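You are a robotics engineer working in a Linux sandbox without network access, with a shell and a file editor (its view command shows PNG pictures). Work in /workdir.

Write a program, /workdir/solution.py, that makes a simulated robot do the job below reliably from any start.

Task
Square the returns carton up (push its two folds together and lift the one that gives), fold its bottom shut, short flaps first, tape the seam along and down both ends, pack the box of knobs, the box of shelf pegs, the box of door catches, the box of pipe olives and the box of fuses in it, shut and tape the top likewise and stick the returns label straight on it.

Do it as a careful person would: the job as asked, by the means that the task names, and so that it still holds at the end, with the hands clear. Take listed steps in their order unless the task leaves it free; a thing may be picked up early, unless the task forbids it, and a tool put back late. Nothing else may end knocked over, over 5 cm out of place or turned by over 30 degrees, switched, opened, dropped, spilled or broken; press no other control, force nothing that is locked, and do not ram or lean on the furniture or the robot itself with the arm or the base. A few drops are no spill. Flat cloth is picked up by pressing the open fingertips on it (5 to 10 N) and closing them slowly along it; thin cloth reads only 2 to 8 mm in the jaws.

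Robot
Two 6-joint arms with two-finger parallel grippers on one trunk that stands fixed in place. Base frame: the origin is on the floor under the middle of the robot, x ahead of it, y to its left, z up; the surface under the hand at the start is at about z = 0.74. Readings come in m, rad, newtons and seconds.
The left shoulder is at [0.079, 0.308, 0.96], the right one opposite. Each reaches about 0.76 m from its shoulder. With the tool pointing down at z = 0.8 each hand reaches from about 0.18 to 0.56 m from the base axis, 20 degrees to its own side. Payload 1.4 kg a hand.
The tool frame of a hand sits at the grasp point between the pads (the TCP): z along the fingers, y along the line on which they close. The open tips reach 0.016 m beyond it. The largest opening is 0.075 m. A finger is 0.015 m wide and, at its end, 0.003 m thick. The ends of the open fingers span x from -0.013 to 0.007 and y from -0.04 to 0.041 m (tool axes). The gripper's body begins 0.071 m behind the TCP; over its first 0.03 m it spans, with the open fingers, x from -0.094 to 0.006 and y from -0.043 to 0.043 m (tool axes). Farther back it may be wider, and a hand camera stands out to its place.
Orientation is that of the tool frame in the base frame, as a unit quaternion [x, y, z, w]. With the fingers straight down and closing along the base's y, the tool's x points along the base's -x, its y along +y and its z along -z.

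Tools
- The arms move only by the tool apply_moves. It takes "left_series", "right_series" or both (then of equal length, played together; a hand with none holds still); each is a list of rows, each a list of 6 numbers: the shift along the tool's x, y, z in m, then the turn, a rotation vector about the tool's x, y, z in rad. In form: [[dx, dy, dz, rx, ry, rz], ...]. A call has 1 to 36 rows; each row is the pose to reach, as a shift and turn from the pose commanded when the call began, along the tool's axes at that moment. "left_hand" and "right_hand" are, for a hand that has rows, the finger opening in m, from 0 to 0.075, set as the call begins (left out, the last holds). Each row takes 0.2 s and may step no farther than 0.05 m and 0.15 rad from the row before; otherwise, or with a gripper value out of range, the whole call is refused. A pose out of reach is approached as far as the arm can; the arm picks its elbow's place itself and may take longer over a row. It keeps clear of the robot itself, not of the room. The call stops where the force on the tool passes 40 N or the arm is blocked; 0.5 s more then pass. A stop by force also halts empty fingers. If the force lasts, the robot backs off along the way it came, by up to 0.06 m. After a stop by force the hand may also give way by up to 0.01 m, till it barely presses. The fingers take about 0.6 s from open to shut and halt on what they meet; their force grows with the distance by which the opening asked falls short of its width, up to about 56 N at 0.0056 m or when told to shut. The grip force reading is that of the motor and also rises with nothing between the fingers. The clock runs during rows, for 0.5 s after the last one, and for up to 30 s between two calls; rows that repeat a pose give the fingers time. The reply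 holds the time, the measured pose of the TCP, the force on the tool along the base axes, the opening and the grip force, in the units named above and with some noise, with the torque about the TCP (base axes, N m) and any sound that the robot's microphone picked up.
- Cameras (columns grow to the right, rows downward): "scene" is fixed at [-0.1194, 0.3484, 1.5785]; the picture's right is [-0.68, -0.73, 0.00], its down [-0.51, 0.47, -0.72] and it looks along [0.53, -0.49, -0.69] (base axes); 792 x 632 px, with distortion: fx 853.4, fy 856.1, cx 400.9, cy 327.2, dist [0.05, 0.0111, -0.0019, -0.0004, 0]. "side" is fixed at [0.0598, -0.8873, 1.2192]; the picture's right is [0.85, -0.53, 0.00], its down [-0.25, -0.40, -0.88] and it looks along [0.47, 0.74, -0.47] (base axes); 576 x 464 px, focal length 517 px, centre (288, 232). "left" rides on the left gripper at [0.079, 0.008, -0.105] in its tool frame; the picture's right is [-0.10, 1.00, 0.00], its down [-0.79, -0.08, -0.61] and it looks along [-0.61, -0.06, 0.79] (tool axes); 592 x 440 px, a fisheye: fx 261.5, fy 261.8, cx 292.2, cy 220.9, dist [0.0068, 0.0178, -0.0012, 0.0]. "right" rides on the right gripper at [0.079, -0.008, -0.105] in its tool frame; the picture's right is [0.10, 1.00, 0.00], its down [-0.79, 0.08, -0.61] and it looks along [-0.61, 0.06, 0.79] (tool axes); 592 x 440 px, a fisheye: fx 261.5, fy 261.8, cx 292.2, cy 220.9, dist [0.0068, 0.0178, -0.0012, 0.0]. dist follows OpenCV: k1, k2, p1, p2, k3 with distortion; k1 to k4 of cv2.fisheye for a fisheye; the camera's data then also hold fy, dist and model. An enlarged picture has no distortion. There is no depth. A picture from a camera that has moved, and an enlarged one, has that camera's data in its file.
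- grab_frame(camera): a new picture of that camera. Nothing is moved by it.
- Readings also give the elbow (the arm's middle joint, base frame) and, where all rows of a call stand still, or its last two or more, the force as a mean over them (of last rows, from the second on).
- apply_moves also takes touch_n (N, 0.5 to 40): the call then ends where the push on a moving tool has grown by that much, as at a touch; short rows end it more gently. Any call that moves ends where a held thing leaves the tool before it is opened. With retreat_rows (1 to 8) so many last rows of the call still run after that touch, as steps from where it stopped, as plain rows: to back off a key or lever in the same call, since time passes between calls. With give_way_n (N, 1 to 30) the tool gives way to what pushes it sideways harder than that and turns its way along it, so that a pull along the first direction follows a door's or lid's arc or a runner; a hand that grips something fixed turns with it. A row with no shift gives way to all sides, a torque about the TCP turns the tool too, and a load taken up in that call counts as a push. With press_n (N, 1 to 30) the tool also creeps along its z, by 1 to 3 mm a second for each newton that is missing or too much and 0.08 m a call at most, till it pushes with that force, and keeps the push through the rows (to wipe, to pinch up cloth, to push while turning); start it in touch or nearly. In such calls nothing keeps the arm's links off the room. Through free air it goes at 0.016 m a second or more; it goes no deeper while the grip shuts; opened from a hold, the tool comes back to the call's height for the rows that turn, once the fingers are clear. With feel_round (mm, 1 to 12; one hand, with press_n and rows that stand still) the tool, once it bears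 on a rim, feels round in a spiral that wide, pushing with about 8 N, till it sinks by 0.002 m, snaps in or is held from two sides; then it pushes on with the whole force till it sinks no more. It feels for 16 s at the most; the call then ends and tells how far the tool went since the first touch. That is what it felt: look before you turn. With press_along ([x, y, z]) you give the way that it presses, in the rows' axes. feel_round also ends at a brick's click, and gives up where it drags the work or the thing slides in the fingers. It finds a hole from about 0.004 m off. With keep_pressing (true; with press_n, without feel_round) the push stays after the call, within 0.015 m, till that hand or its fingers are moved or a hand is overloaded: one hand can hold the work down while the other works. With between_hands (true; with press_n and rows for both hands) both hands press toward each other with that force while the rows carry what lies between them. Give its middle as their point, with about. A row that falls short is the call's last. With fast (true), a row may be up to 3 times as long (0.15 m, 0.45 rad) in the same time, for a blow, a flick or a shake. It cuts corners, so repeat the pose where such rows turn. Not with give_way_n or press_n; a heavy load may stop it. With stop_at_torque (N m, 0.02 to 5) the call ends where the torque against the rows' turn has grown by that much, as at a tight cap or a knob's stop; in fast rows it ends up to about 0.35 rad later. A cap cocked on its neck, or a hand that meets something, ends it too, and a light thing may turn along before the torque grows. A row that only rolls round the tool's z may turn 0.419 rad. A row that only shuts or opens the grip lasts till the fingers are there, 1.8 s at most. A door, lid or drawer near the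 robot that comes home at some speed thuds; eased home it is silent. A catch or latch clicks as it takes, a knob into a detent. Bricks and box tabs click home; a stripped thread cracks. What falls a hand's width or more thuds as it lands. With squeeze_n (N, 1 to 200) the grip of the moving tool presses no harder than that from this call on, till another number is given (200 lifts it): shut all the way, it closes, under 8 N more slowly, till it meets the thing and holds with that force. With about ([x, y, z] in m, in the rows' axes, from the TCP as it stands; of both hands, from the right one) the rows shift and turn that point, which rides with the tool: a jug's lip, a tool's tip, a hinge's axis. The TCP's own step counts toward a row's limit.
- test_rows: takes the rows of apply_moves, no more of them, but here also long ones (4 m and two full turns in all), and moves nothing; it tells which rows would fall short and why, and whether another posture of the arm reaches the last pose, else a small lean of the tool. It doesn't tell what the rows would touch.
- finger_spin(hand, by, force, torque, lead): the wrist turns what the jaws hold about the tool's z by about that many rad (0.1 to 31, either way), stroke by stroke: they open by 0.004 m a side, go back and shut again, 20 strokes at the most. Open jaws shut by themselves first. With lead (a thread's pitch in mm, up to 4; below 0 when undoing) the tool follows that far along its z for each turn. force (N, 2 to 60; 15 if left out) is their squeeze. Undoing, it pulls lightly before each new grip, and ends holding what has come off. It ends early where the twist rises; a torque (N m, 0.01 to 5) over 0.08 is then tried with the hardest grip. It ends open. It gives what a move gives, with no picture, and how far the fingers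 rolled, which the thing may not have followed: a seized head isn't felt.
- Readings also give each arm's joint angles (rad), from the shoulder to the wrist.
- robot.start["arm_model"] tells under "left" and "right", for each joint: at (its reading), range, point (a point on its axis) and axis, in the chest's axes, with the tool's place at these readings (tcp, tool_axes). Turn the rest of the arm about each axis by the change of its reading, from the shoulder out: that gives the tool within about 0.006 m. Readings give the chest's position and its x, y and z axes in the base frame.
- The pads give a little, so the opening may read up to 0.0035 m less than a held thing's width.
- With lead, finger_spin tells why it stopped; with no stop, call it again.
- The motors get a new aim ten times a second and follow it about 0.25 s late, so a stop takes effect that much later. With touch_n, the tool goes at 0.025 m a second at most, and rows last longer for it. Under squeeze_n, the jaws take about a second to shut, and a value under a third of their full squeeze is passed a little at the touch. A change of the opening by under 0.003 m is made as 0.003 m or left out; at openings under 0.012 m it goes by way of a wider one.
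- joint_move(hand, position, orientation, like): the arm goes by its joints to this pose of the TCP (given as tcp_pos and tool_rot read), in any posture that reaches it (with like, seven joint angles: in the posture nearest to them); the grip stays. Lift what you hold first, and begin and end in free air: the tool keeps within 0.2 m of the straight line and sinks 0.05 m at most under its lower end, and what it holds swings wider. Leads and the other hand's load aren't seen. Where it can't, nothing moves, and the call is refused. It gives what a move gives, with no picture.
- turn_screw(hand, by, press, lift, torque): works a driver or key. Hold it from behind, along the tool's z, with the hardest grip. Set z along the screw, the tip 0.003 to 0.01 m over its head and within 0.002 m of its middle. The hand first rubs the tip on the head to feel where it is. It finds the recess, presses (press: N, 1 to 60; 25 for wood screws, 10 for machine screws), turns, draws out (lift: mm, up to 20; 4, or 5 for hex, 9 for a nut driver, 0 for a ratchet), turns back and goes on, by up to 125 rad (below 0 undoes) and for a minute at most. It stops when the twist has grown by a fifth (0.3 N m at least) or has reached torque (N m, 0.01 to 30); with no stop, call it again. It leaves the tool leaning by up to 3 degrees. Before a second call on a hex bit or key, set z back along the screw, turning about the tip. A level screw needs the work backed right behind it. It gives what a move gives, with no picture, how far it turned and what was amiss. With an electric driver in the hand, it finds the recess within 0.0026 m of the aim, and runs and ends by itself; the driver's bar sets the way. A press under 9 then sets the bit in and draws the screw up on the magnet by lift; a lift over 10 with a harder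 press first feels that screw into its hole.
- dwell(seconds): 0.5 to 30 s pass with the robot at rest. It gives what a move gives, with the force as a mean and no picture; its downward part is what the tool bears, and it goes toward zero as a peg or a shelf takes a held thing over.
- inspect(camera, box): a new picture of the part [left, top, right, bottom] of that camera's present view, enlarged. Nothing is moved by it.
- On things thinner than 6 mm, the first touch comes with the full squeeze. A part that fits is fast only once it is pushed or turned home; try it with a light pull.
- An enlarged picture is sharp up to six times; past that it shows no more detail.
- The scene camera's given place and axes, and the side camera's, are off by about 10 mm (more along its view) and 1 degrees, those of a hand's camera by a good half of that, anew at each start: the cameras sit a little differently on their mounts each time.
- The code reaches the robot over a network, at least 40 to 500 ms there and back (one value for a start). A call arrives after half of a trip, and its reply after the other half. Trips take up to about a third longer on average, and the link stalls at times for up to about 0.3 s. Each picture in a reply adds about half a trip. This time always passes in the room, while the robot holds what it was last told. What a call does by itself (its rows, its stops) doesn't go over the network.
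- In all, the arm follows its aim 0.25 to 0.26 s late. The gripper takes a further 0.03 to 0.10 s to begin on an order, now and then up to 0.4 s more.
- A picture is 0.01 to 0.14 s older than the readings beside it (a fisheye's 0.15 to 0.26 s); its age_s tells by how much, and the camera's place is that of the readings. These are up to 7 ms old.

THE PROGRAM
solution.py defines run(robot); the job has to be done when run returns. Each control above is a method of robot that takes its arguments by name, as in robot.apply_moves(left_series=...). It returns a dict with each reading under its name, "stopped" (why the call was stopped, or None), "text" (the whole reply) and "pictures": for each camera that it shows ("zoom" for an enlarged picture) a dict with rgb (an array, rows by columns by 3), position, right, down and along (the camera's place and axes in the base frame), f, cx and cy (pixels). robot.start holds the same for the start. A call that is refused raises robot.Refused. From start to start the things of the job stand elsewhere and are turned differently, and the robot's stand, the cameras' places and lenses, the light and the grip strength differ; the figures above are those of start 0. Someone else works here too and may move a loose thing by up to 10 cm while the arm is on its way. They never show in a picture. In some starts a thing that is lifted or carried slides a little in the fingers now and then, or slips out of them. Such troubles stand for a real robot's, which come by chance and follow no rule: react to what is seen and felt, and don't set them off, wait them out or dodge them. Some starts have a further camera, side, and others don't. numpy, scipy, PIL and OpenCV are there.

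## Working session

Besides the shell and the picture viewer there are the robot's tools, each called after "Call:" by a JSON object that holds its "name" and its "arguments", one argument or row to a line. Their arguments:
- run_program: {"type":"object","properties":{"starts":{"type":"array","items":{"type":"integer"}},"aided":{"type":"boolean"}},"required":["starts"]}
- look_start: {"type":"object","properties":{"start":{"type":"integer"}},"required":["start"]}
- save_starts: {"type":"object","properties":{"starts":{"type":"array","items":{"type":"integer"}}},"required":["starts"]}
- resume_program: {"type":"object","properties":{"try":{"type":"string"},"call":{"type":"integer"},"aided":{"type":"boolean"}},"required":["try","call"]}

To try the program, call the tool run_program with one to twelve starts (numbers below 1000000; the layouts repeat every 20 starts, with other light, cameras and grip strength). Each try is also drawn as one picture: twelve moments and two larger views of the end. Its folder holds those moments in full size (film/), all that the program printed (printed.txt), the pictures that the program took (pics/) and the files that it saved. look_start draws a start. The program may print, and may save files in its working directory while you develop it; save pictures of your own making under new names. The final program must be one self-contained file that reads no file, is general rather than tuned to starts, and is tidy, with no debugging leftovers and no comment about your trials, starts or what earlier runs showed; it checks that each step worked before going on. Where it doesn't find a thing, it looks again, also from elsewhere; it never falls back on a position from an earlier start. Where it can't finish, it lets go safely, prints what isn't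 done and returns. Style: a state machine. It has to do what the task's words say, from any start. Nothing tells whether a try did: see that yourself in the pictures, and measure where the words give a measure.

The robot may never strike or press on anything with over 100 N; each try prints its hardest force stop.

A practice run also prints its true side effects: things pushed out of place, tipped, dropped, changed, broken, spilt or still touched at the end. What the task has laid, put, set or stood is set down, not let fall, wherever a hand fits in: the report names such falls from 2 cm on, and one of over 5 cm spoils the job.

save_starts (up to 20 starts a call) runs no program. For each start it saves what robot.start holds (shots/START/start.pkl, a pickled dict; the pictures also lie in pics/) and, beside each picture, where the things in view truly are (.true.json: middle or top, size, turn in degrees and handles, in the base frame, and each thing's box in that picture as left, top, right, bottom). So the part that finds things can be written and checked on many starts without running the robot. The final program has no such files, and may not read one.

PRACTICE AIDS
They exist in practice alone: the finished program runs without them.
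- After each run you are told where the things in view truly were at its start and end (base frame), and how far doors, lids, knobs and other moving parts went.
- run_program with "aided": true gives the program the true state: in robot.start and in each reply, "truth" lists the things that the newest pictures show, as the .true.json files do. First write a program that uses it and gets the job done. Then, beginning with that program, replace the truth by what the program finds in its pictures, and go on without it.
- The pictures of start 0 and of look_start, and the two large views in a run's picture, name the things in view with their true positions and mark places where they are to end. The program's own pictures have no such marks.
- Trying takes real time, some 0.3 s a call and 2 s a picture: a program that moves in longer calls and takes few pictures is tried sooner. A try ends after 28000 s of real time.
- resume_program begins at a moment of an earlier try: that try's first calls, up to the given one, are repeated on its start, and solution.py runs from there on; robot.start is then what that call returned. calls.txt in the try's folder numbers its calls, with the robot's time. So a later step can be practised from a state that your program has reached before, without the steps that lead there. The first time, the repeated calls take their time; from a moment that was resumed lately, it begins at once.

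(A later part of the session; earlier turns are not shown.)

```bash
cd /workdir && wc -l src/*.py && cat mk.sh allmock.sh
```

```text
   303 src/a_geom.py
   112 src/b_room.py
   284 src/c_motion.py
   228 src/d_things.py
   249 src/e_sight.py
   188 src/f_eyes.py
   283 src/g_bench.py
   125 src/h_survey.py
   212 src/i_boxes.py
   467 src/j_carton.py
   271 src/k_tape.py
   100 src/l_label.py
   121 src/m_job.py
    79 src/z_dev.py
  3022 total
#!/bin/bash
# mk.sh ['python lines to append']  -> solution.py = library + dev helpers + settings
cd /workdir; cat src/*.py > solution.py; printf '%s\n' "$@" >> solution.py; python3 -m py_compile solution.py
#!/bin/bash
cd /workdir; export OMP_NUM_THREADS=1 OPENBLAS_NUM_THREADS=1
(python3 mock.py $(seq 0 9) > tmp/s_a.txt 2>&1 & python3 mock.py $(seq 10 19) > tmp/s_b.txt 2>&1; wait); cat tmp/s_a.txt tmp/s_b.txt | grep -v "^Not done" | cut -c1-200
```

```bash
cd /workdir && cat src/a_geom.py src/b_room.py src/c_motion.py
```

```text
"""Makes up the returns carton, packs it, tapes it shut and labels it.

The job is a state machine (class Job, at the end). Each state looks, acts and checks its result.
"""
import enum
import math
import pickle, re, os, glob, time  # DEV

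import cv2
import numpy as np
from scipy import ndimage
from scipy.spatial.transform import Rotation


class Trouble(Exception):
    """A step did not work."""


def note(*a):  # DEV
    with open("trace.txt", "a") as f:  # DEV
        print(*a, file=f)  # DEV


# ----------------------------------------------------------------------------
# Geometry. A pose is a 4x4 matrix in the base frame. Most functions also take arrays of their arguments.
# ----------------------------------------------------------------------------
X, Y, Z = np.eye(3)
NOWHERE = np.zeros(3)
rad = np.radians
deg = np.degrees


def vec(*a):
    return np.stack(np.broadcast_arrays(*a), -1).astype(float)


def times(s, v):
    """Vectors v scaled by numbers s."""
    return np.asarray(s, float)[..., None] * v


def norm(v):
    return np.linalg.norm(v, axis=-1)


def unit(v):
    return times(1 / (norm(v) + 1e-12), v)


def dot(a, b):
    return np.sum(np.multiply(a, b), -1)


def wrap(a, period=2 * math.pi):
    return (a + period / 2) % period - period / 2


def heading(yaw):
    return vec(np.cos(yaw), np.sin(yaw), 0)


def yaw_of(v):
    return np.arctan2(v[..., 1], v[..., 0])


def choices(*options):
    """Every combination of some lists of numbers, as one column for each list."""
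    return [column.reshape(-1, 1) for column in np.meshgrid(*options, indexing="ij")]


def rot(axis, angle=1.0):
    """The rotation matrix of the rotation vector axis * angle."""
    v = times(angle, np.asarray(axis, float))
    return Rotation.from_rotvec(v.reshape(-1, 3)).as_matrix().reshape(*v.shape, 3)


def rotvec(R):
    return Rotation.from_matrix(R.reshape(-1, 3, 3)).as_rotvec().reshape(R.shape[:-1])


def columns(*vectors):
    return np.stack(np.broadcast_arrays(*vectors), -1)


def pose(p=NOWHERE, R=np.eye(3)):
    p = np.asarray(p, float)
    T = np.zeros(np.broadcast_shapes(p.shape[:-1], R.shape[:-2]) + (4, 4))
    T[..., :3, :3], T[..., :3, 3], T[..., 3, 3] = R, p, 1
    return T


def origin(T):
    return T[..., :3, 3]


def axis(T, i):
    return T[..., :3, i]


def along(T, v):
    """Directions given in the frame T, in T's parent frame."""
    return (T[..., :3, :3] @ np.asarray(v, float)[..., None])[..., 0]


def at(T, p):
    """Points given in the frame T, in T's parent frame."""
    return along(T, p) + origin(T)


def all_at(T, P):
    """A list of points, for each of some frames."""
    return origin(T)[..., None, :] + P @ np.swapaxes(T[..., :3, :3], -1, -2)


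def inv(T):
    R = np.swapaxes(T[..., :3, :3], -1, -2)
    return pose(-along(R, origin(T)), R)


def lying(x, y, z, yaw):
    return pose(vec(x, y, z), rot(Z, yaw))


def level(T, z):
    """A pose set level at some height, with the heading of its x."""
    return lying(*origin(T)[:2], z, yaw_of(axis(T, 0)))


def shifted(T, d):
    return pose(origin(T) + d, T[..., :3, :3])


def raised(T, height):
    return shifted(T, times(height, Z))


def backed(T, by):
    """A tool drawn back along its fingers."""
    return shifted(T, -times(by, axis(T, 2)))


def nudged(T, by):
    """A pose shifted by three numbers and turned about its origin by three more, all along the base's axes."""
    return pose(origin(T) + by[:3], rot(by[3:6]) @ T[..., :3, :3])


def between(A, B, s):
    turn = rotvec((inv(A) @ B)[..., :3, :3])
    return pose(origin(A) + times(s, origin(B) - origin(A)), A[..., :3, :3] @ rot(turn, s))


def gap(A, B):
    """Distance and angle between poses."""
    c = (np.sum(A[..., :3, :3] * B[..., :3, :3], (-1, -2)) - 1) / 2
    return norm(origin(A) - origin(B)), np.arccos(np.clip(c, -1, 1))


def chained(*poses):
    """Poses and rows of poses, as one row. With columns of choices, one row for each choice."""
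    poses = [T if T.ndim > 2 else T[None] for T in poses]
    lead = np.broadcast_shapes(*(T.shape[:-3] for T in poses))
    return np.concatenate([np.broadcast_to(T, lead + T.shape[-3:]) for T in poses], -3)


def axes(z, x=None, y=None):
    """Tool axes with the fingers along z and x (or y) as near as can be to the one given."""
    z = unit(z)
    y = unit(np.cross(z, np.cross(y, z) if x is None else x))
    return columns(np.cross(y, z), y, z)


def aimed(yaw, lean, roll=0.0):
    """Tool axes that point down, lean out toward yaw and are rolled about the fingers."""
    return rot(Z, yaw) @ rot(Y, math.pi - lean) @ rot(Z, roll)


# ----------------------------------------------------------------------------
# The arms' kinematics. Joints: yaw, shoulder, elbow, wrist pitch, wrist yaw, roll,
# counted alike for both arms.
# ----------------------------------------------------------------------------
HANDS = ("left", "right")
OTHER = {"left": "right", "right": "left"}
SHOULDER = {"left": vec(0.06, 0.3, 0.96), "right": vec(0.06, -0.3, 0.96)}
SHOULDER_OUT, UPPER_ARM, FOREARM, FOREARM_BEND, WRIST_LINK = 0.02, 0.264, 0.2522, 0.2401, 0.074
WRIST_TO_TCP = vec(0.044, 0, 0.1663)
JOINT_LOW = vec(-2.58, -1.535, 0.34, -1.535, -1.42, -2.059)
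JOINT_HIGH = vec(2.58, 2.059, 3.054, 1.535, 1.42, 2.059)
STIFFNESS = vec(80, 80, 80, 10, 10, 10)
FRICTION_LAG = vec(4, 10, 10, 7, 7, 5) / 1000
OPEN = 0.075
TIP = vec(0, 0, 0.016)
HAND_CAMERA = pose((0.079, 0, -0.105), axes(vec(-0.61, 0, 0.79), x=Y))

HAND_BALLS = np.array([(-0.044, 0, -0.166, 0.036), (-0.044, 0, -0.128, 0.034), (-0.044, 0, -0.092, 0.036),
                       (0.085, 0, -0.115, 0.022), (0.05, 0, -0.11, 0.011), (0.02, 0, -0.105, 0.011)]
                      + [(x, y, -0.083, 0.02) for x in (-0.076, -0.012) for y in (-0.026, 0.026)])
FINGER_BALLS = np.repeat([(-0.052, 0.01, -0.056, 0.018), (-0.032, 0.008, -0.036, 0.014), (-0.01, 0.01, -0.052, 0.016),
                          (-0.008, 0.007, -0.026, 0.012), (-0.006, 0.004, -0.006, 0.009), (-0.003, 0.002, 0.009, 0.007)],
                         2, axis=0)
FOREARM_BALLS = np.array([(0.027, y, 0.051, 0.05) for y in (-0.035, 0.035)]
                         + [(x, 0, 0.06, 0.036) for x in (0.086, 0.12, 0.155, 0.19)] + [(0.245, 0, 0.06, 0.048)])
FORE, BODY, CAMERA, FINGERS, TIPS = (slice(*s) for s in ((6, 13), (15, 25), (18, 21), (25, 37), (31, 37)))
NO_BALLS = np.zeros((0, 4))


def own_weight(Q):
    """The torques that an arm's weight puts on its joints."""
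    _, upper, elbow, wrist, sway, _ = np.moveaxis(Q, -1, 0)
    pitch = upper + elbow + wrist
    at_wrist = (0.93 + 0.57 * np.cos(sway)) * np.sin(pitch)
    at_elbow = at_wrist + 5 * np.sin(upper + elbow - FOREARM_BEND)
    return vec(0, at_elbow + 8.3 * np.sin(upper), at_elbow, at_wrist, 0.57 * np.sin(sway) * np.cos(pitch), 0)


class Linkage:
    """Where an arm truly is for its joints' readings. Its errors are those of its stand (a shift and a tilt),
    of its six readings and of its camera's mount (a shift and a turn along the tool's axes), and how much
    its large and its small joints give beyond their motors."""

    def __init__(self, hand, errors=np.zeros(19)):
        self.base = pose(SHOULDER[hand] + errors[:3], rot((*errors[3:5], 0)))
        self.offset, self.mount, self.give = errors[5:11], errors[11:17], np.repeat(errors[17:], 3)

    def sag(self, Q):
        return self.offset + self.give / STIFFNESS * own_weight(Q)

    def chain(self, Q):
        """A point on each joint's axis, the axes, and the tool's pose."""
        q = np.moveaxis(Q + self.sag(Q), -1, 0)
        B = self.base[:3, :3]
        out, across, up = heading(q[0]) @ B.T, heading(q[0] + math.pi / 2) @ B.T, B[:, 2]

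        def link(angle):
            return times(np.sin(angle), out) + times(np.cos(angle), up)

        pitch = q[1] + q[2] + q[3]
        shoulder = origin(self.base) + SHOULDER_OUT * out
        elbow = shoulder + UPPER_ARM * link(q[1])
        wrist = elbow + FOREARM * link(q[1] + q[2] - FOREARM_BEND)
        ahead, under = link(pitch), link(pitch + math.pi / 2)
        centre = wrist + WRIST_LINK * ahead
        z = times(np.cos(q[4]), ahead) - times(np.sin(q[4]), across)
        side = np.cross(z, under)
        x = times(np.cos(q[5]), under) + times(np.sin(q[5]), side)
        R = columns(x, np.cross(z, x), z)
        points = np.stack(np.broadcast_arrays(origin(self.base), shoulder, elbow, wrist, centre, centre), -2)
        turns = np.stack(np.broadcast_arrays(up, across, across, across, under, z), -2)
        return points, turns, pose(centre + R @ WRIST_TO_TCP, R)

    def forward(self, Q):
        return self.chain(Q)[2]

    def torques(self, Q, wrench):
        """The joints' torques for a force and a torque at the TCP."""
        points, turns, T = self.chain(Q)
        force, torque = wrench[..., None, :3], wrench[..., None, 3:]
        return dot(turns, torque + np.cross(origin(T)[..., None, :] - points, force))

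    def inverse(self, T):
        """Elbow-up readings for a tool pose, and how far (rad) they stay from their limits."""
        T = inv(self.base) @ T
        cx, cy, cz = np.moveaxis(at(T, -WRIST_TO_TCP), -1, 0)
        yaw = np.arctan2(cy, cx)
        out = times(np.cos(yaw), T[..., 0, :3]) + times(np.sin(yaw), T[..., 1, :3])
        across = times(np.cos(yaw), T[..., 1, :3]) - times(np.sin(yaw), T[..., 0, :3])
        pitch = (np.arctan2(out[..., 2], T[..., 2, 2]) + 0.5) % (2 * math.pi) - 0.5
        r = np.hypot(cx, cy) - SHOULDER_OUT - WRIST_LINK * np.sin(pitch)
        h = cz - WRIST_LINK * np.cos(pitch)
        cos_bend = (r * r + h * h - UPPER_ARM ** 2 - FOREARM ** 2) / (2 * UPPER_ARM * FOREARM)
        bend = np.arccos(np.clip(cos_bend, -1, 1))
        upper = np.arctan2(r, h) - np.arctan2(FOREARM * np.sin(bend), UPPER_ARM + FOREARM * np.cos(bend))
        Q = vec(yaw, upper, bend + FOREARM_BEND, pitch - upper - bend - FOREARM_BEND,
                np.arcsin(np.clip(-across[..., 2], -1, 1)), np.arctan2(across[..., 0], across[..., 1]))
        Q = Q - self.sag(Q - self.sag(Q - self.offset))
        spare = np.minimum(Q - JOINT_LOW, JOINT_HIGH - Q)
        spare[..., 2] = np.minimum(spare[..., 2], 4 * (0.995 - cos_bend))
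        return Q, spare.min(-1)

    def camera(self, Q, mounted=HAND_CAMERA):
        return self.forward(Q) @ nudged(mounted, self.mount)

    def balls(self, Q, width, held=NO_BALLS):
        """Middles and radii of the balls that stand for the arm and for what it holds."""
        points, turns, T = self.chain(Q)
        shoulder, elbow, wrist, centre = np.moveaxis(points[..., 1:5, :], -2, 0)
        across, under = turns[..., 1, :], turns[..., 4, :]
        line = unit(wrist - elbow)
        forearm = pose(elbow, columns(line, across, np.cross(line, across)) @ rot(Y, FOREARM_BEND))
        fingers = FINGER_BALLS + (0, width / 2, 0, 0)
        fingers[1::2, 1] *= -1
        tool = np.vstack([HAND_BALLS, fingers, held])
        middles = [np.stack([shoulder + (elbow - shoulder) * s for s in np.linspace(0, 1, 6)], -2),
                   all_at(forearm, FOREARM_BALLS[:, :3]),
                   np.stack([centre - 0.062 * under, 0.35 * wrist + 0.65 * centre - 0.015 * under], -2), all_at(T, tool[:, :3])]
        return np.concatenate(middles, -2), np.concatenate([[0.042] * 5, [0.047], FOREARM_BALLS[:, 3], [0.038, 0.04], tool[:, 3]])


AS_READ = {hand: Linkage(hand) for hand in HANDS}


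def tip_at(p, R):
    """The tool's pose with its fingertips at p."""
    return pose(p - R @ TIP, R)


# ----------------------------------------------------------------------------
# Keeping clear. The arms are chains of balls, the things in the room are blocks.
# ----------------------------------------------------------------------------
TABLE = 0.74


def block(T, *size):
    """A block round the origin of T."""
    return T, vec(*size) / 2


def corners(blocks):
    signs = np.hstack(choices(*[(-1, 1)] * 3))
    return np.concatenate([at(T, signs * half) for T, half in blocks])


def spread(blocks):
    """Twenty-five points across the middle of each block."""
    return np.concatenate([at(T, np.hstack(choices(*[np.linspace(-1, 1, 5)] * 2, [0])) * half) for T, half in blocks])


FIXTURES = {"robot": [block(pose((0.03, 0, 0.6)), 0.265, 0.92, 0.6), block(pose((-0.05, 0, 1.2)), 0.1, 0.1, 1)],
            "table": [block(pose((0.7, 0, TABLE - 0.1)), 1.2, 3, 0.2)]}


def off_blocks(P, blocks):
    """Distance from points to the nearest of some blocks, below zero inside."""
    flat = P.reshape(-1, 3).T
    least = np.full(flat.shape[1], 1.0)
    for T, half in blocks:
        d = np.abs(T[:3, :3].T @ (flat - T[:3, 3:])) - half[:, None]
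        out = np.maximum(d, 0)
        least = np.minimum(least, np.sqrt((out * out).sum(0)) + np.minimum(d.max(0), 0))
    return least.reshape(P.shape[:-1])


def off_balls(P, radii, middles, sizes):
    """For each posture, the least gap between two sets of balls."""
    square = dot(P, P)[..., None] + dot(middles, middles)[..., None, :] - 2 * P @ np.swapaxes(middles, -1, -2)
    return (np.sqrt(np.maximum(square, 0)) - radii[:, None] - sizes).min((-1, -2))


def gaps_of(balls, solid, touched=(), gripped=(), other=None):
    """The least gap of an arm in each posture, to itself, to blocks and to other balls. The fingertips and
    what they hold may meet the blocks that are touched, the whole fingers those that are gripped."""
    P, radii = balls
    first = FORE.start - 3
    least = off_balls(P[..., BODY.start:, :], radii[BODY.start:], P[..., :4, :], radii[:4])
    for blocks, last in ((solid, None), (touched, TIPS.start), (gripped, FINGERS.start)):
        if len(blocks):
            least = np.minimum(least, (off_blocks(P[..., first:last, :], blocks) - radii[first:last]).min(-1))
    if len(radii) > FINGERS.stop:
        held, arm = slice(FINGERS.stop, None), slice(FORE.stop)
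        least = np.minimum(least, off_balls(P[..., held, :], radii[held], P[..., arm, :], radii[arm]))
    if other is not None:
        least = np.minimum(least, off_balls(P, radii, *other))
    return least


def joint_line(a, b, step=0.04):
    return np.linspace(a, b, 2 + int(np.abs(b - a).max() / step))


def joint_distance(a, b):
    return norm((a - b) * (1, 1, 0.8, 0.5, 0.4, 0.25))


def route(start, goal, gaps, margin):
    """Postures along a way through joint space that keeps the margin, but for near its two ends; or None."""
    ends = np.array([start, goal])
    at_ends = np.minimum(gaps(ends) - 0.002, margin)
    rng = np.random.default_rng(0)

    def free(a, b):
        Q = joint_line(a, b)
        need = np.minimum(margin, (at_ends + 0.06 * joint_distance(Q[:, None], ends)).min(1))
        return bool((gaps(Q) >= need).all())

    def branch(tree, i):
        return [] if i < 0 else branch(tree, tree[1][i]) + [tree[0][i]]

    def shortened(way):
        for _ in range(40):
            if len(way) < 3:
                break
            i, j = np.sort(rng.choice(len(way) - 1, 2, replace=False))
            a, b = (way[k] + (way[k + 1] - way[k]) * rng.choice([0, rng.random(), 1]) for k in (i, j))
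< truncated lines 393-418 >
...-------------------------------------------------------------
# Moving the arms.
# ----------------------------------------------------------------------------
ROW_TIME, ROW_SHIFT, ROW_TURN, ROWS = 0.2, 0.049, 0.148, 36
SIDE = {"left": 1, "right": -1}
PARKED = {hand: pose((0.27, 0.5 * side, 1.0), aimed(0.75 * side, 0.35)) for hand, side in SIDE.items()}


class Slipped(Trouble):
    """A held thing has left the fingers."""


class Path:
    """Poses for a tool, and how it is to push in each: with a force at a point of the tool, and a twist."""

    def __init__(self, poses, force=NOWHERE, point=TIP, twist=NOWHERE):
        self.poses = np.reshape(poses, (-1, 4, 4))
        force = np.broadcast_to(force, (len(self.poses), 3))
        self.wrench = np.hstack([force, twist + np.cross(along(self.poses, point), force)])


class Arm:
    """One arm: where it is, where it is meant to be, and what it holds."""

    def __init__(self, hand, reply):
        self.hand = hand
        self.linkage = AS_READ[hand]
        self.read(reply)
        self.rest()
        self.let_go()

    def read(self, reply):
        R = Rotation.from_quat(reply[self.hand + "_tool_rot"]).as_matrix()
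        self.reported = pose(reply[self.hand + "_tcp_pos"], R)
        self.readings = AS_READ[self.hand].inverse(self.reported)[0]
        self.angles = reply[self.hand + "_joint angles"]
        self.width = reply[self.hand + "_gripper_width"]

    def rest(self):
        """Takes the present posture for the one that is commanded."""
        self.meant = self.sent = self.readings
        self.wrench, self.trend, self.trim = np.zeros((3, 6))

    def take(self, weight, middle, balls=NO_BALLS):
        self.weight, self.middle, self.held = weight, middle, balls

    def let_go(self):
        self.take(0.0, NOWHERE)

    @property
    def joints(self):
        """The readings, less what the joints give under the present load."""
        return self.readings - self.linkage.give * (self.sent - self.readings)

    @property
    def now(self):
        return self.linkage.forward(self.joints)

    @property
    def goal(self):
        return self.linkage.forward(self.meant)

    def balls(self, Q=None, width=None):
        return self.linkage.balls(self.joints if Q is None else Q, self.width if width is None else width, self.held)

    def bearing(self, poses, wrench):
        """The postures for some poses, and those to command so that the soft joints hold them under load."""
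        Q = self.linkage.inverse(poses)[0]
        load = np.concatenate(np.broadcast_arrays(Z, np.cross(along(poses, self.middle), Z)), -1) * self.weight
        return Q, Q + self.linkage.torques(Q, wrench + load) * (1 + self.linkage.give) / STIFFNESS

    def strain(self, poses, loaded):
        """How far commanded postures lie ahead of their poses, as a share of what an arm bears for long."""
        distance, angle = gap(self.linkage.forward(loaded), poses)
        return np.maximum(distance / 0.12, angle / 0.42)

    def commands(self, poses, wrench, brief=False):
        """The postures to command for a row of poses, each joint led by as much as friction holds it back."""
        (Q, loaded), trends = self.bearing(poses, wrench), []
        if not brief:
            loaded = Q + times(1 / np.maximum(self.strain(poses, loaded), 1), loaded - Q)
        for step in np.diff(np.vstack([self.meant, Q]), axis=0):
            self.trend = np.clip(self.trend + step / 0.006, -1, 1)
            trends.append(self.trend)
        self.meant, self.wrench = Q[-1], wrench[-1]
        return np.clip(loaded + FRICTION_LAG * trends + self.trim, JOINT_LOW, JOINT_HIGH)


class Motion:
    """Plans free ways for the two arms, and turns poses in the base frame into rows."""

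    def __init__(self, robot):
        self.robot = robot
        self.arms = {hand: Arm(hand, robot.start) for hand in HANDS}
        self.room = dict(FIXTURES)
        self.heard = []

    def read(self, reply):
        for arm in self.arms.values():
            arm.read(reply)
        self.heard += [sound.strip() for sound in str(reply.get("heard") or "").split(",") if sound]
        self.reply = reply  # DEV
        return reply

    def blocks(self, but=()):
        return [b for name, blocks in self.room.items() if name not in but for b in blocks]

    def rate(self, hand, poses, width=0.0, but=(), solid=(), held=NO_BALLS, wrench=None, **exempt):
        """How well an arm can take each row of poses: about its least gap, in m, or below zero."""
        arm = self.arms[hand]
        Q, spare = arm.linkage.inverse(poses)
        if wrench is not None:
            loaded = arm.bearing(poses, wrench)[1]
            spare = np.minimum(spare, 0.05 + np.minimum(loaded - JOINT_LOW, JOINT_HIGH - loaded).min(-1))
        spare = np.atleast_1d(spare.min(-1))
        score, reached = spare - 1, spare > 0.04
        if reached.any():
            balls = arm.linkage.balls(Q.reshape(-1, *Q.shape[-2:])[reached], width, held)
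            gaps = gaps_of(balls, [*self.blocks(but), *solid], **exempt)
            score[reached] = np.minimum(gaps.min(-1), 0.08 * spare[reached])
        return score

    def move(self, paths, speed=0.1, turn=0.7, grip=None, hold=0, brief=False, **options):
        """Takes each hand of paths through its poses, all in step, and sets the grips that are named."""
        paths = {hand: path if isinstance(path, Path) else Path(path) for hand, path in paths.items()}
        count = max([len(path.poses) for path in paths.values()] + [1])
        ways, lengths = {}, np.zeros(count)
        for hand in {*paths, *(grip or ())}:
            arm = self.arms[hand]
            poses, wrench = arm.goal[None], arm.wrench[None]
            if hand in paths:
                poses, wrench = np.concatenate([poses, paths[hand].poses]), np.vstack([wrench, paths[hand].wrench])
            index = np.minimum(np.arange(count + 1), len(poses) - 1)
            ways[hand] = poses[index], wrench[index]
            told = arm.linkage.forward(arm.bearing(*ways[hand])[1])
            distance, angle = gap(told[:-1], told[1:])
            lengths = np.max([lengths, distance / (speed * ROW_TIME), angle / (turn * ROW_TIME)], 0)
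        marks = np.concatenate([[0], np.cumsum(lengths + 1e-6)])
        stops = [0] + [marks[i + 1] for i in range(count) if i == count - 1 or lengths[i:i + 2].max() > 1]
        rows = np.concatenate([np.linspace(a, b, math.ceil(b - a) + 1)[1:] for a, b in zip(stops, stops[1:])])
        place = np.interp(np.pad(rows, (0, hold), "edge"), marks, np.arange(count + 1))
        i = np.minimum(place.astype(int), count - 1)
        s = place - i
        self.send({hand: self.arms[hand].commands(between(poses[i], poses[i + 1], s),
                                                  wrench[i] + times(s, wrench[i + 1] - wrench[i]), brief)
                   for hand, (poses, wrench) in ways.items()}, grip, **options)

    def send(self, postures, grip=None, **options):
        """Plays rows of postures, with more of them between those that lie too far apart."""
        postures = {hand: np.vstack([self.arms[hand].sent, Q]) for hand, Q in postures.items()}
        while True:
            poses = {hand: AS_READ[hand].forward(Q) for hand, Q in postures.items()}
            steps = [np.maximum(*np.divide(gap(T[:-1], T[1:]), [[ROW_SHIFT], [ROW_TURN]])) for T in poses.values()]
            long = np.flatnonzero(np.max(steps, 0) > 1)
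            if not len(long):
                break
            postures = {hand: np.insert(Q, long + 1, (Q[long] + Q[long + 1]) / 2, 0) for hand, Q in postures.items()}
        call = {hand + "_hand": float(width) for hand, width in (grip or {}).items()}
        first = 0
        while first < len(steps[0]):
            rows = {hand: inv(T[first]) @ T[first + 1:first + 1 + ROWS] for hand, T in poses.items()}
            wide = np.max([gap(S, pose())[1] for S in rows.values()], 0) > 2.6
            n = int(np.argmax(wide)) if wide.any() else len(wide)
            for hand, S in rows.items():
                call[hand + "_series"] = np.hstack([origin(S), rotvec(S[:, :3, :3])])[:n].round(6).tolist()
            reply = self.read(self.robot.apply_moves(**call, **options))
            first, call = first + n, {}
            for hand, Q in postures.items():
                self.arms[hand].sent = Q[first]
            self.trace(postures, first == len(steps[0]))  # DEV
            self.check(reply, postures)

    def check(self, reply, hands):
        """Raises Trouble if a call was cut short, with the commanded poses known again."""
        short = [key for key in reply if key.startswith(("left hand", "right hand"))]
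        if not reply["stopped"] and not short:
            return
        for hand in hands:
            arm = self.arms[hand]
            arm.rest()
            if short or hand not in reply["stopped"]:
                self.anchor(arm)
        why = reply["stopped"] or short[0]
        raise (Slipped if "left the tool" in why else Trouble)(why.split(";")[0])

    def anchor(self, arm):
        """Commands an arm to stay where it is."""
        turn = Rotation.from_matrix(arm.reported[:3, :3]).as_quat()
        try:
            self.read(self.robot.joint_move(hand=arm.hand, position=origin(arm.reported).tolist(),
                                            orientation=turn.tolist(), like=arm.angles))
        except self.robot.Refused:
            arm.rest()

    def grip(self, widths, hold=2, **options):
        self.move({}, grip=widths, hold=hold, **options)

    def off_course(self, hand):
        arm = self.arms[hand]
        return origin(arm.now) - origin(arm.goal)

    def settle(self, *hands, within=0.002):
        """Takes up what the joints' friction has left of the way to the poses that are meant.
        A hand that is farther off has met something, and is left as it is."""
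        for _ in range(2):
            postures = {}
            for arm in map(self.arms.get, hands):
                distance, angle = gap(arm.now, arm.goal)
                if within < max(distance, 0.1 * angle) < 0.014:
                    left = np.clip(arm.meant - arm.joints, -0.06, 0.06)
                    trend = np.where(np.abs(left) > 0.002, np.sign(left), arm.trend)
                    arm.trim = arm.trim + np.where(trend * arm.trend > 0, left, 0)
                    arm.trend = trend
                    postures[arm.hand] = arm.commands(arm.goal[None], arm.wrench[None]).repeat(2, 0)
            if postures:
                self.send(postures)

    def way(self, hand, T, width, other, margin):
        """Postures along a free way to a pose, with the other arm in the posture given, if any; or None."""
        arm, solid = self.arms[hand], self.blocks()
        partner = None if other is None else self.arms[OTHER[hand]].balls(other)
        goal = np.clip(arm.linkage.inverse(T)[0], JOINT_LOW, JOINT_HIGH)
        if gaps_of(arm.balls(goal, width), [], other=partner) < 0.002:
            return None

        def gaps(Q):
            out = dot(arm.linkage.chain(Q)[0][..., 4, :] - SHOULDER[hand], heading(Q[..., 0]))
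            return np.minimum(out - 0.03, gaps_of(arm.balls(Q, width), solid, other=partner))

        return route(arm.meant, goal, gaps, margin)

    def ways(self, goals, widths, margin):
        """A free way for each hand, if they go one after the other; or None."""
        orders = [list(goals), list(goals)[::-1]][:len(goals)]
        for order, margin in [(order, m) for m in (margin, margin / 2, margin / 5) for order in orders]:
            ways, other = {}, self.arms[OTHER[order[0]]].joints
            for hand in order:
                ways[hand] = self.way(hand, goals[hand], widths[hand], other, margin)
                if ways[hand] is None:
                    break
                other = ways[hand][-1]
            else:
                return ways
        for hand in goals: note("  no way", hand, origin(self.arms[hand].now).round(2), origin(goals[hand]).round(2), "other", origin(self.arms[OTHER[hand]].now).round(2), [(n, round(float(gaps_of(self.arms[hand].balls(Q, widths[hand]), b)), 3)) for Q in (self.arms[hand].meant, self.arms[hand].linkage.inverse(goals[hand])[0]) for n, b in self.room.items() if gaps_of(self.arms[hand].balls(Q, widths[hand]), b) < 0.01], [round(float(gaps_of(self.arms[hand].balls(Q, widths[hand]), [], other=self.arms[OTHER[hand]].balls())), 3) for Q in (self.arms[hand].meant, self.arms[hand].linkage.inverse(goals[hand])[0])])  # DEV
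        return None

    def travel(self, goals, grip=None, margin=0.025, speed=0.23):
        """Goes to poses through free air, round whatever is in the way: both arms at once where they can."""
        grip = grip or {}
        widths = {hand: max(self.arms[hand].width, grip.get(hand, 0)) for hand in goals}
        ways = self.ways(goals, widths, margin)
        if ways is None and len(goals) == 2 and goals is not PARKED:
            self.travel(PARKED)
            ways = self.ways(goals, widths, margin)
        if ways is None:
            raise Trouble("an arm finds no free way")
        turns = [{hand: Q} for hand, Q in ways.items()]
        if len(ways) == 2:
            count = max(map(len, ways.values()))
            both = {hand: ndimage.zoom(Q, (count / len(Q), 1), order=1, mode="nearest") for hand, Q in ways.items()}
            left, right = (self.arms[hand].balls(both[hand], widths[hand]) for hand in HANDS)
            if off_balls(*left, *right).min() > margin:
                turns = [both]
        for postures in turns:
            for hand in postures:
                self.arms[hand].trim = np.zeros(6)
            self.move({hand: self.arms[hand].linkage.forward(Q) for hand, Q in postures.items()}, speed, 0.68,
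                      {hand: grip[hand] for hand in postures if hand in grip}, hold=1)

    def calls(self):  # DEV
        return getattr(self.robot, "_n", 1) - 1 + getattr(self, "base", 0)  # DEV

    def trace(self, hands, last):  # DEV
        reply = self.reply  # DEV
        s = f"[{self.calls()}] t={reply['time_s']:.1f}"  # DEV
        for h in sorted(hands):  # DEV
            arm = self.arms[h]  # DEV
            e = (origin(arm.now) - origin(arm.goal)) * 1000 * last  # DEV
            a = deg(gap(arm.now, arm.goal)[1]) * last  # DEV
            s += f" {h[0]} p={(origin(arm.now) * 1000).round().astype(int).tolist()} e={e.round().astype(int).tolist()} a={a:.0f} F={np.round(reply[h + '_force']).astype(int).tolist()} w={arm.width * 1000:.0f}{'/%.0f' % reply[h + '_gripper_force'] if reply[h + '_gripper_force'] > 3 and arm.width > 0.0009 else ''}".replace(", ", ",")  # DEV
        s += "".join(f" | {k}: {v}" for k, v in reply.items() if v and not k.startswith(("left_", "right_", "chest", "text", "time_s", "pictures", "truth", "arm_model", "stops so", "stopped in")) and "joints allow" not in k)  # DEV
        note("   ", s[:300])  # DEV
```

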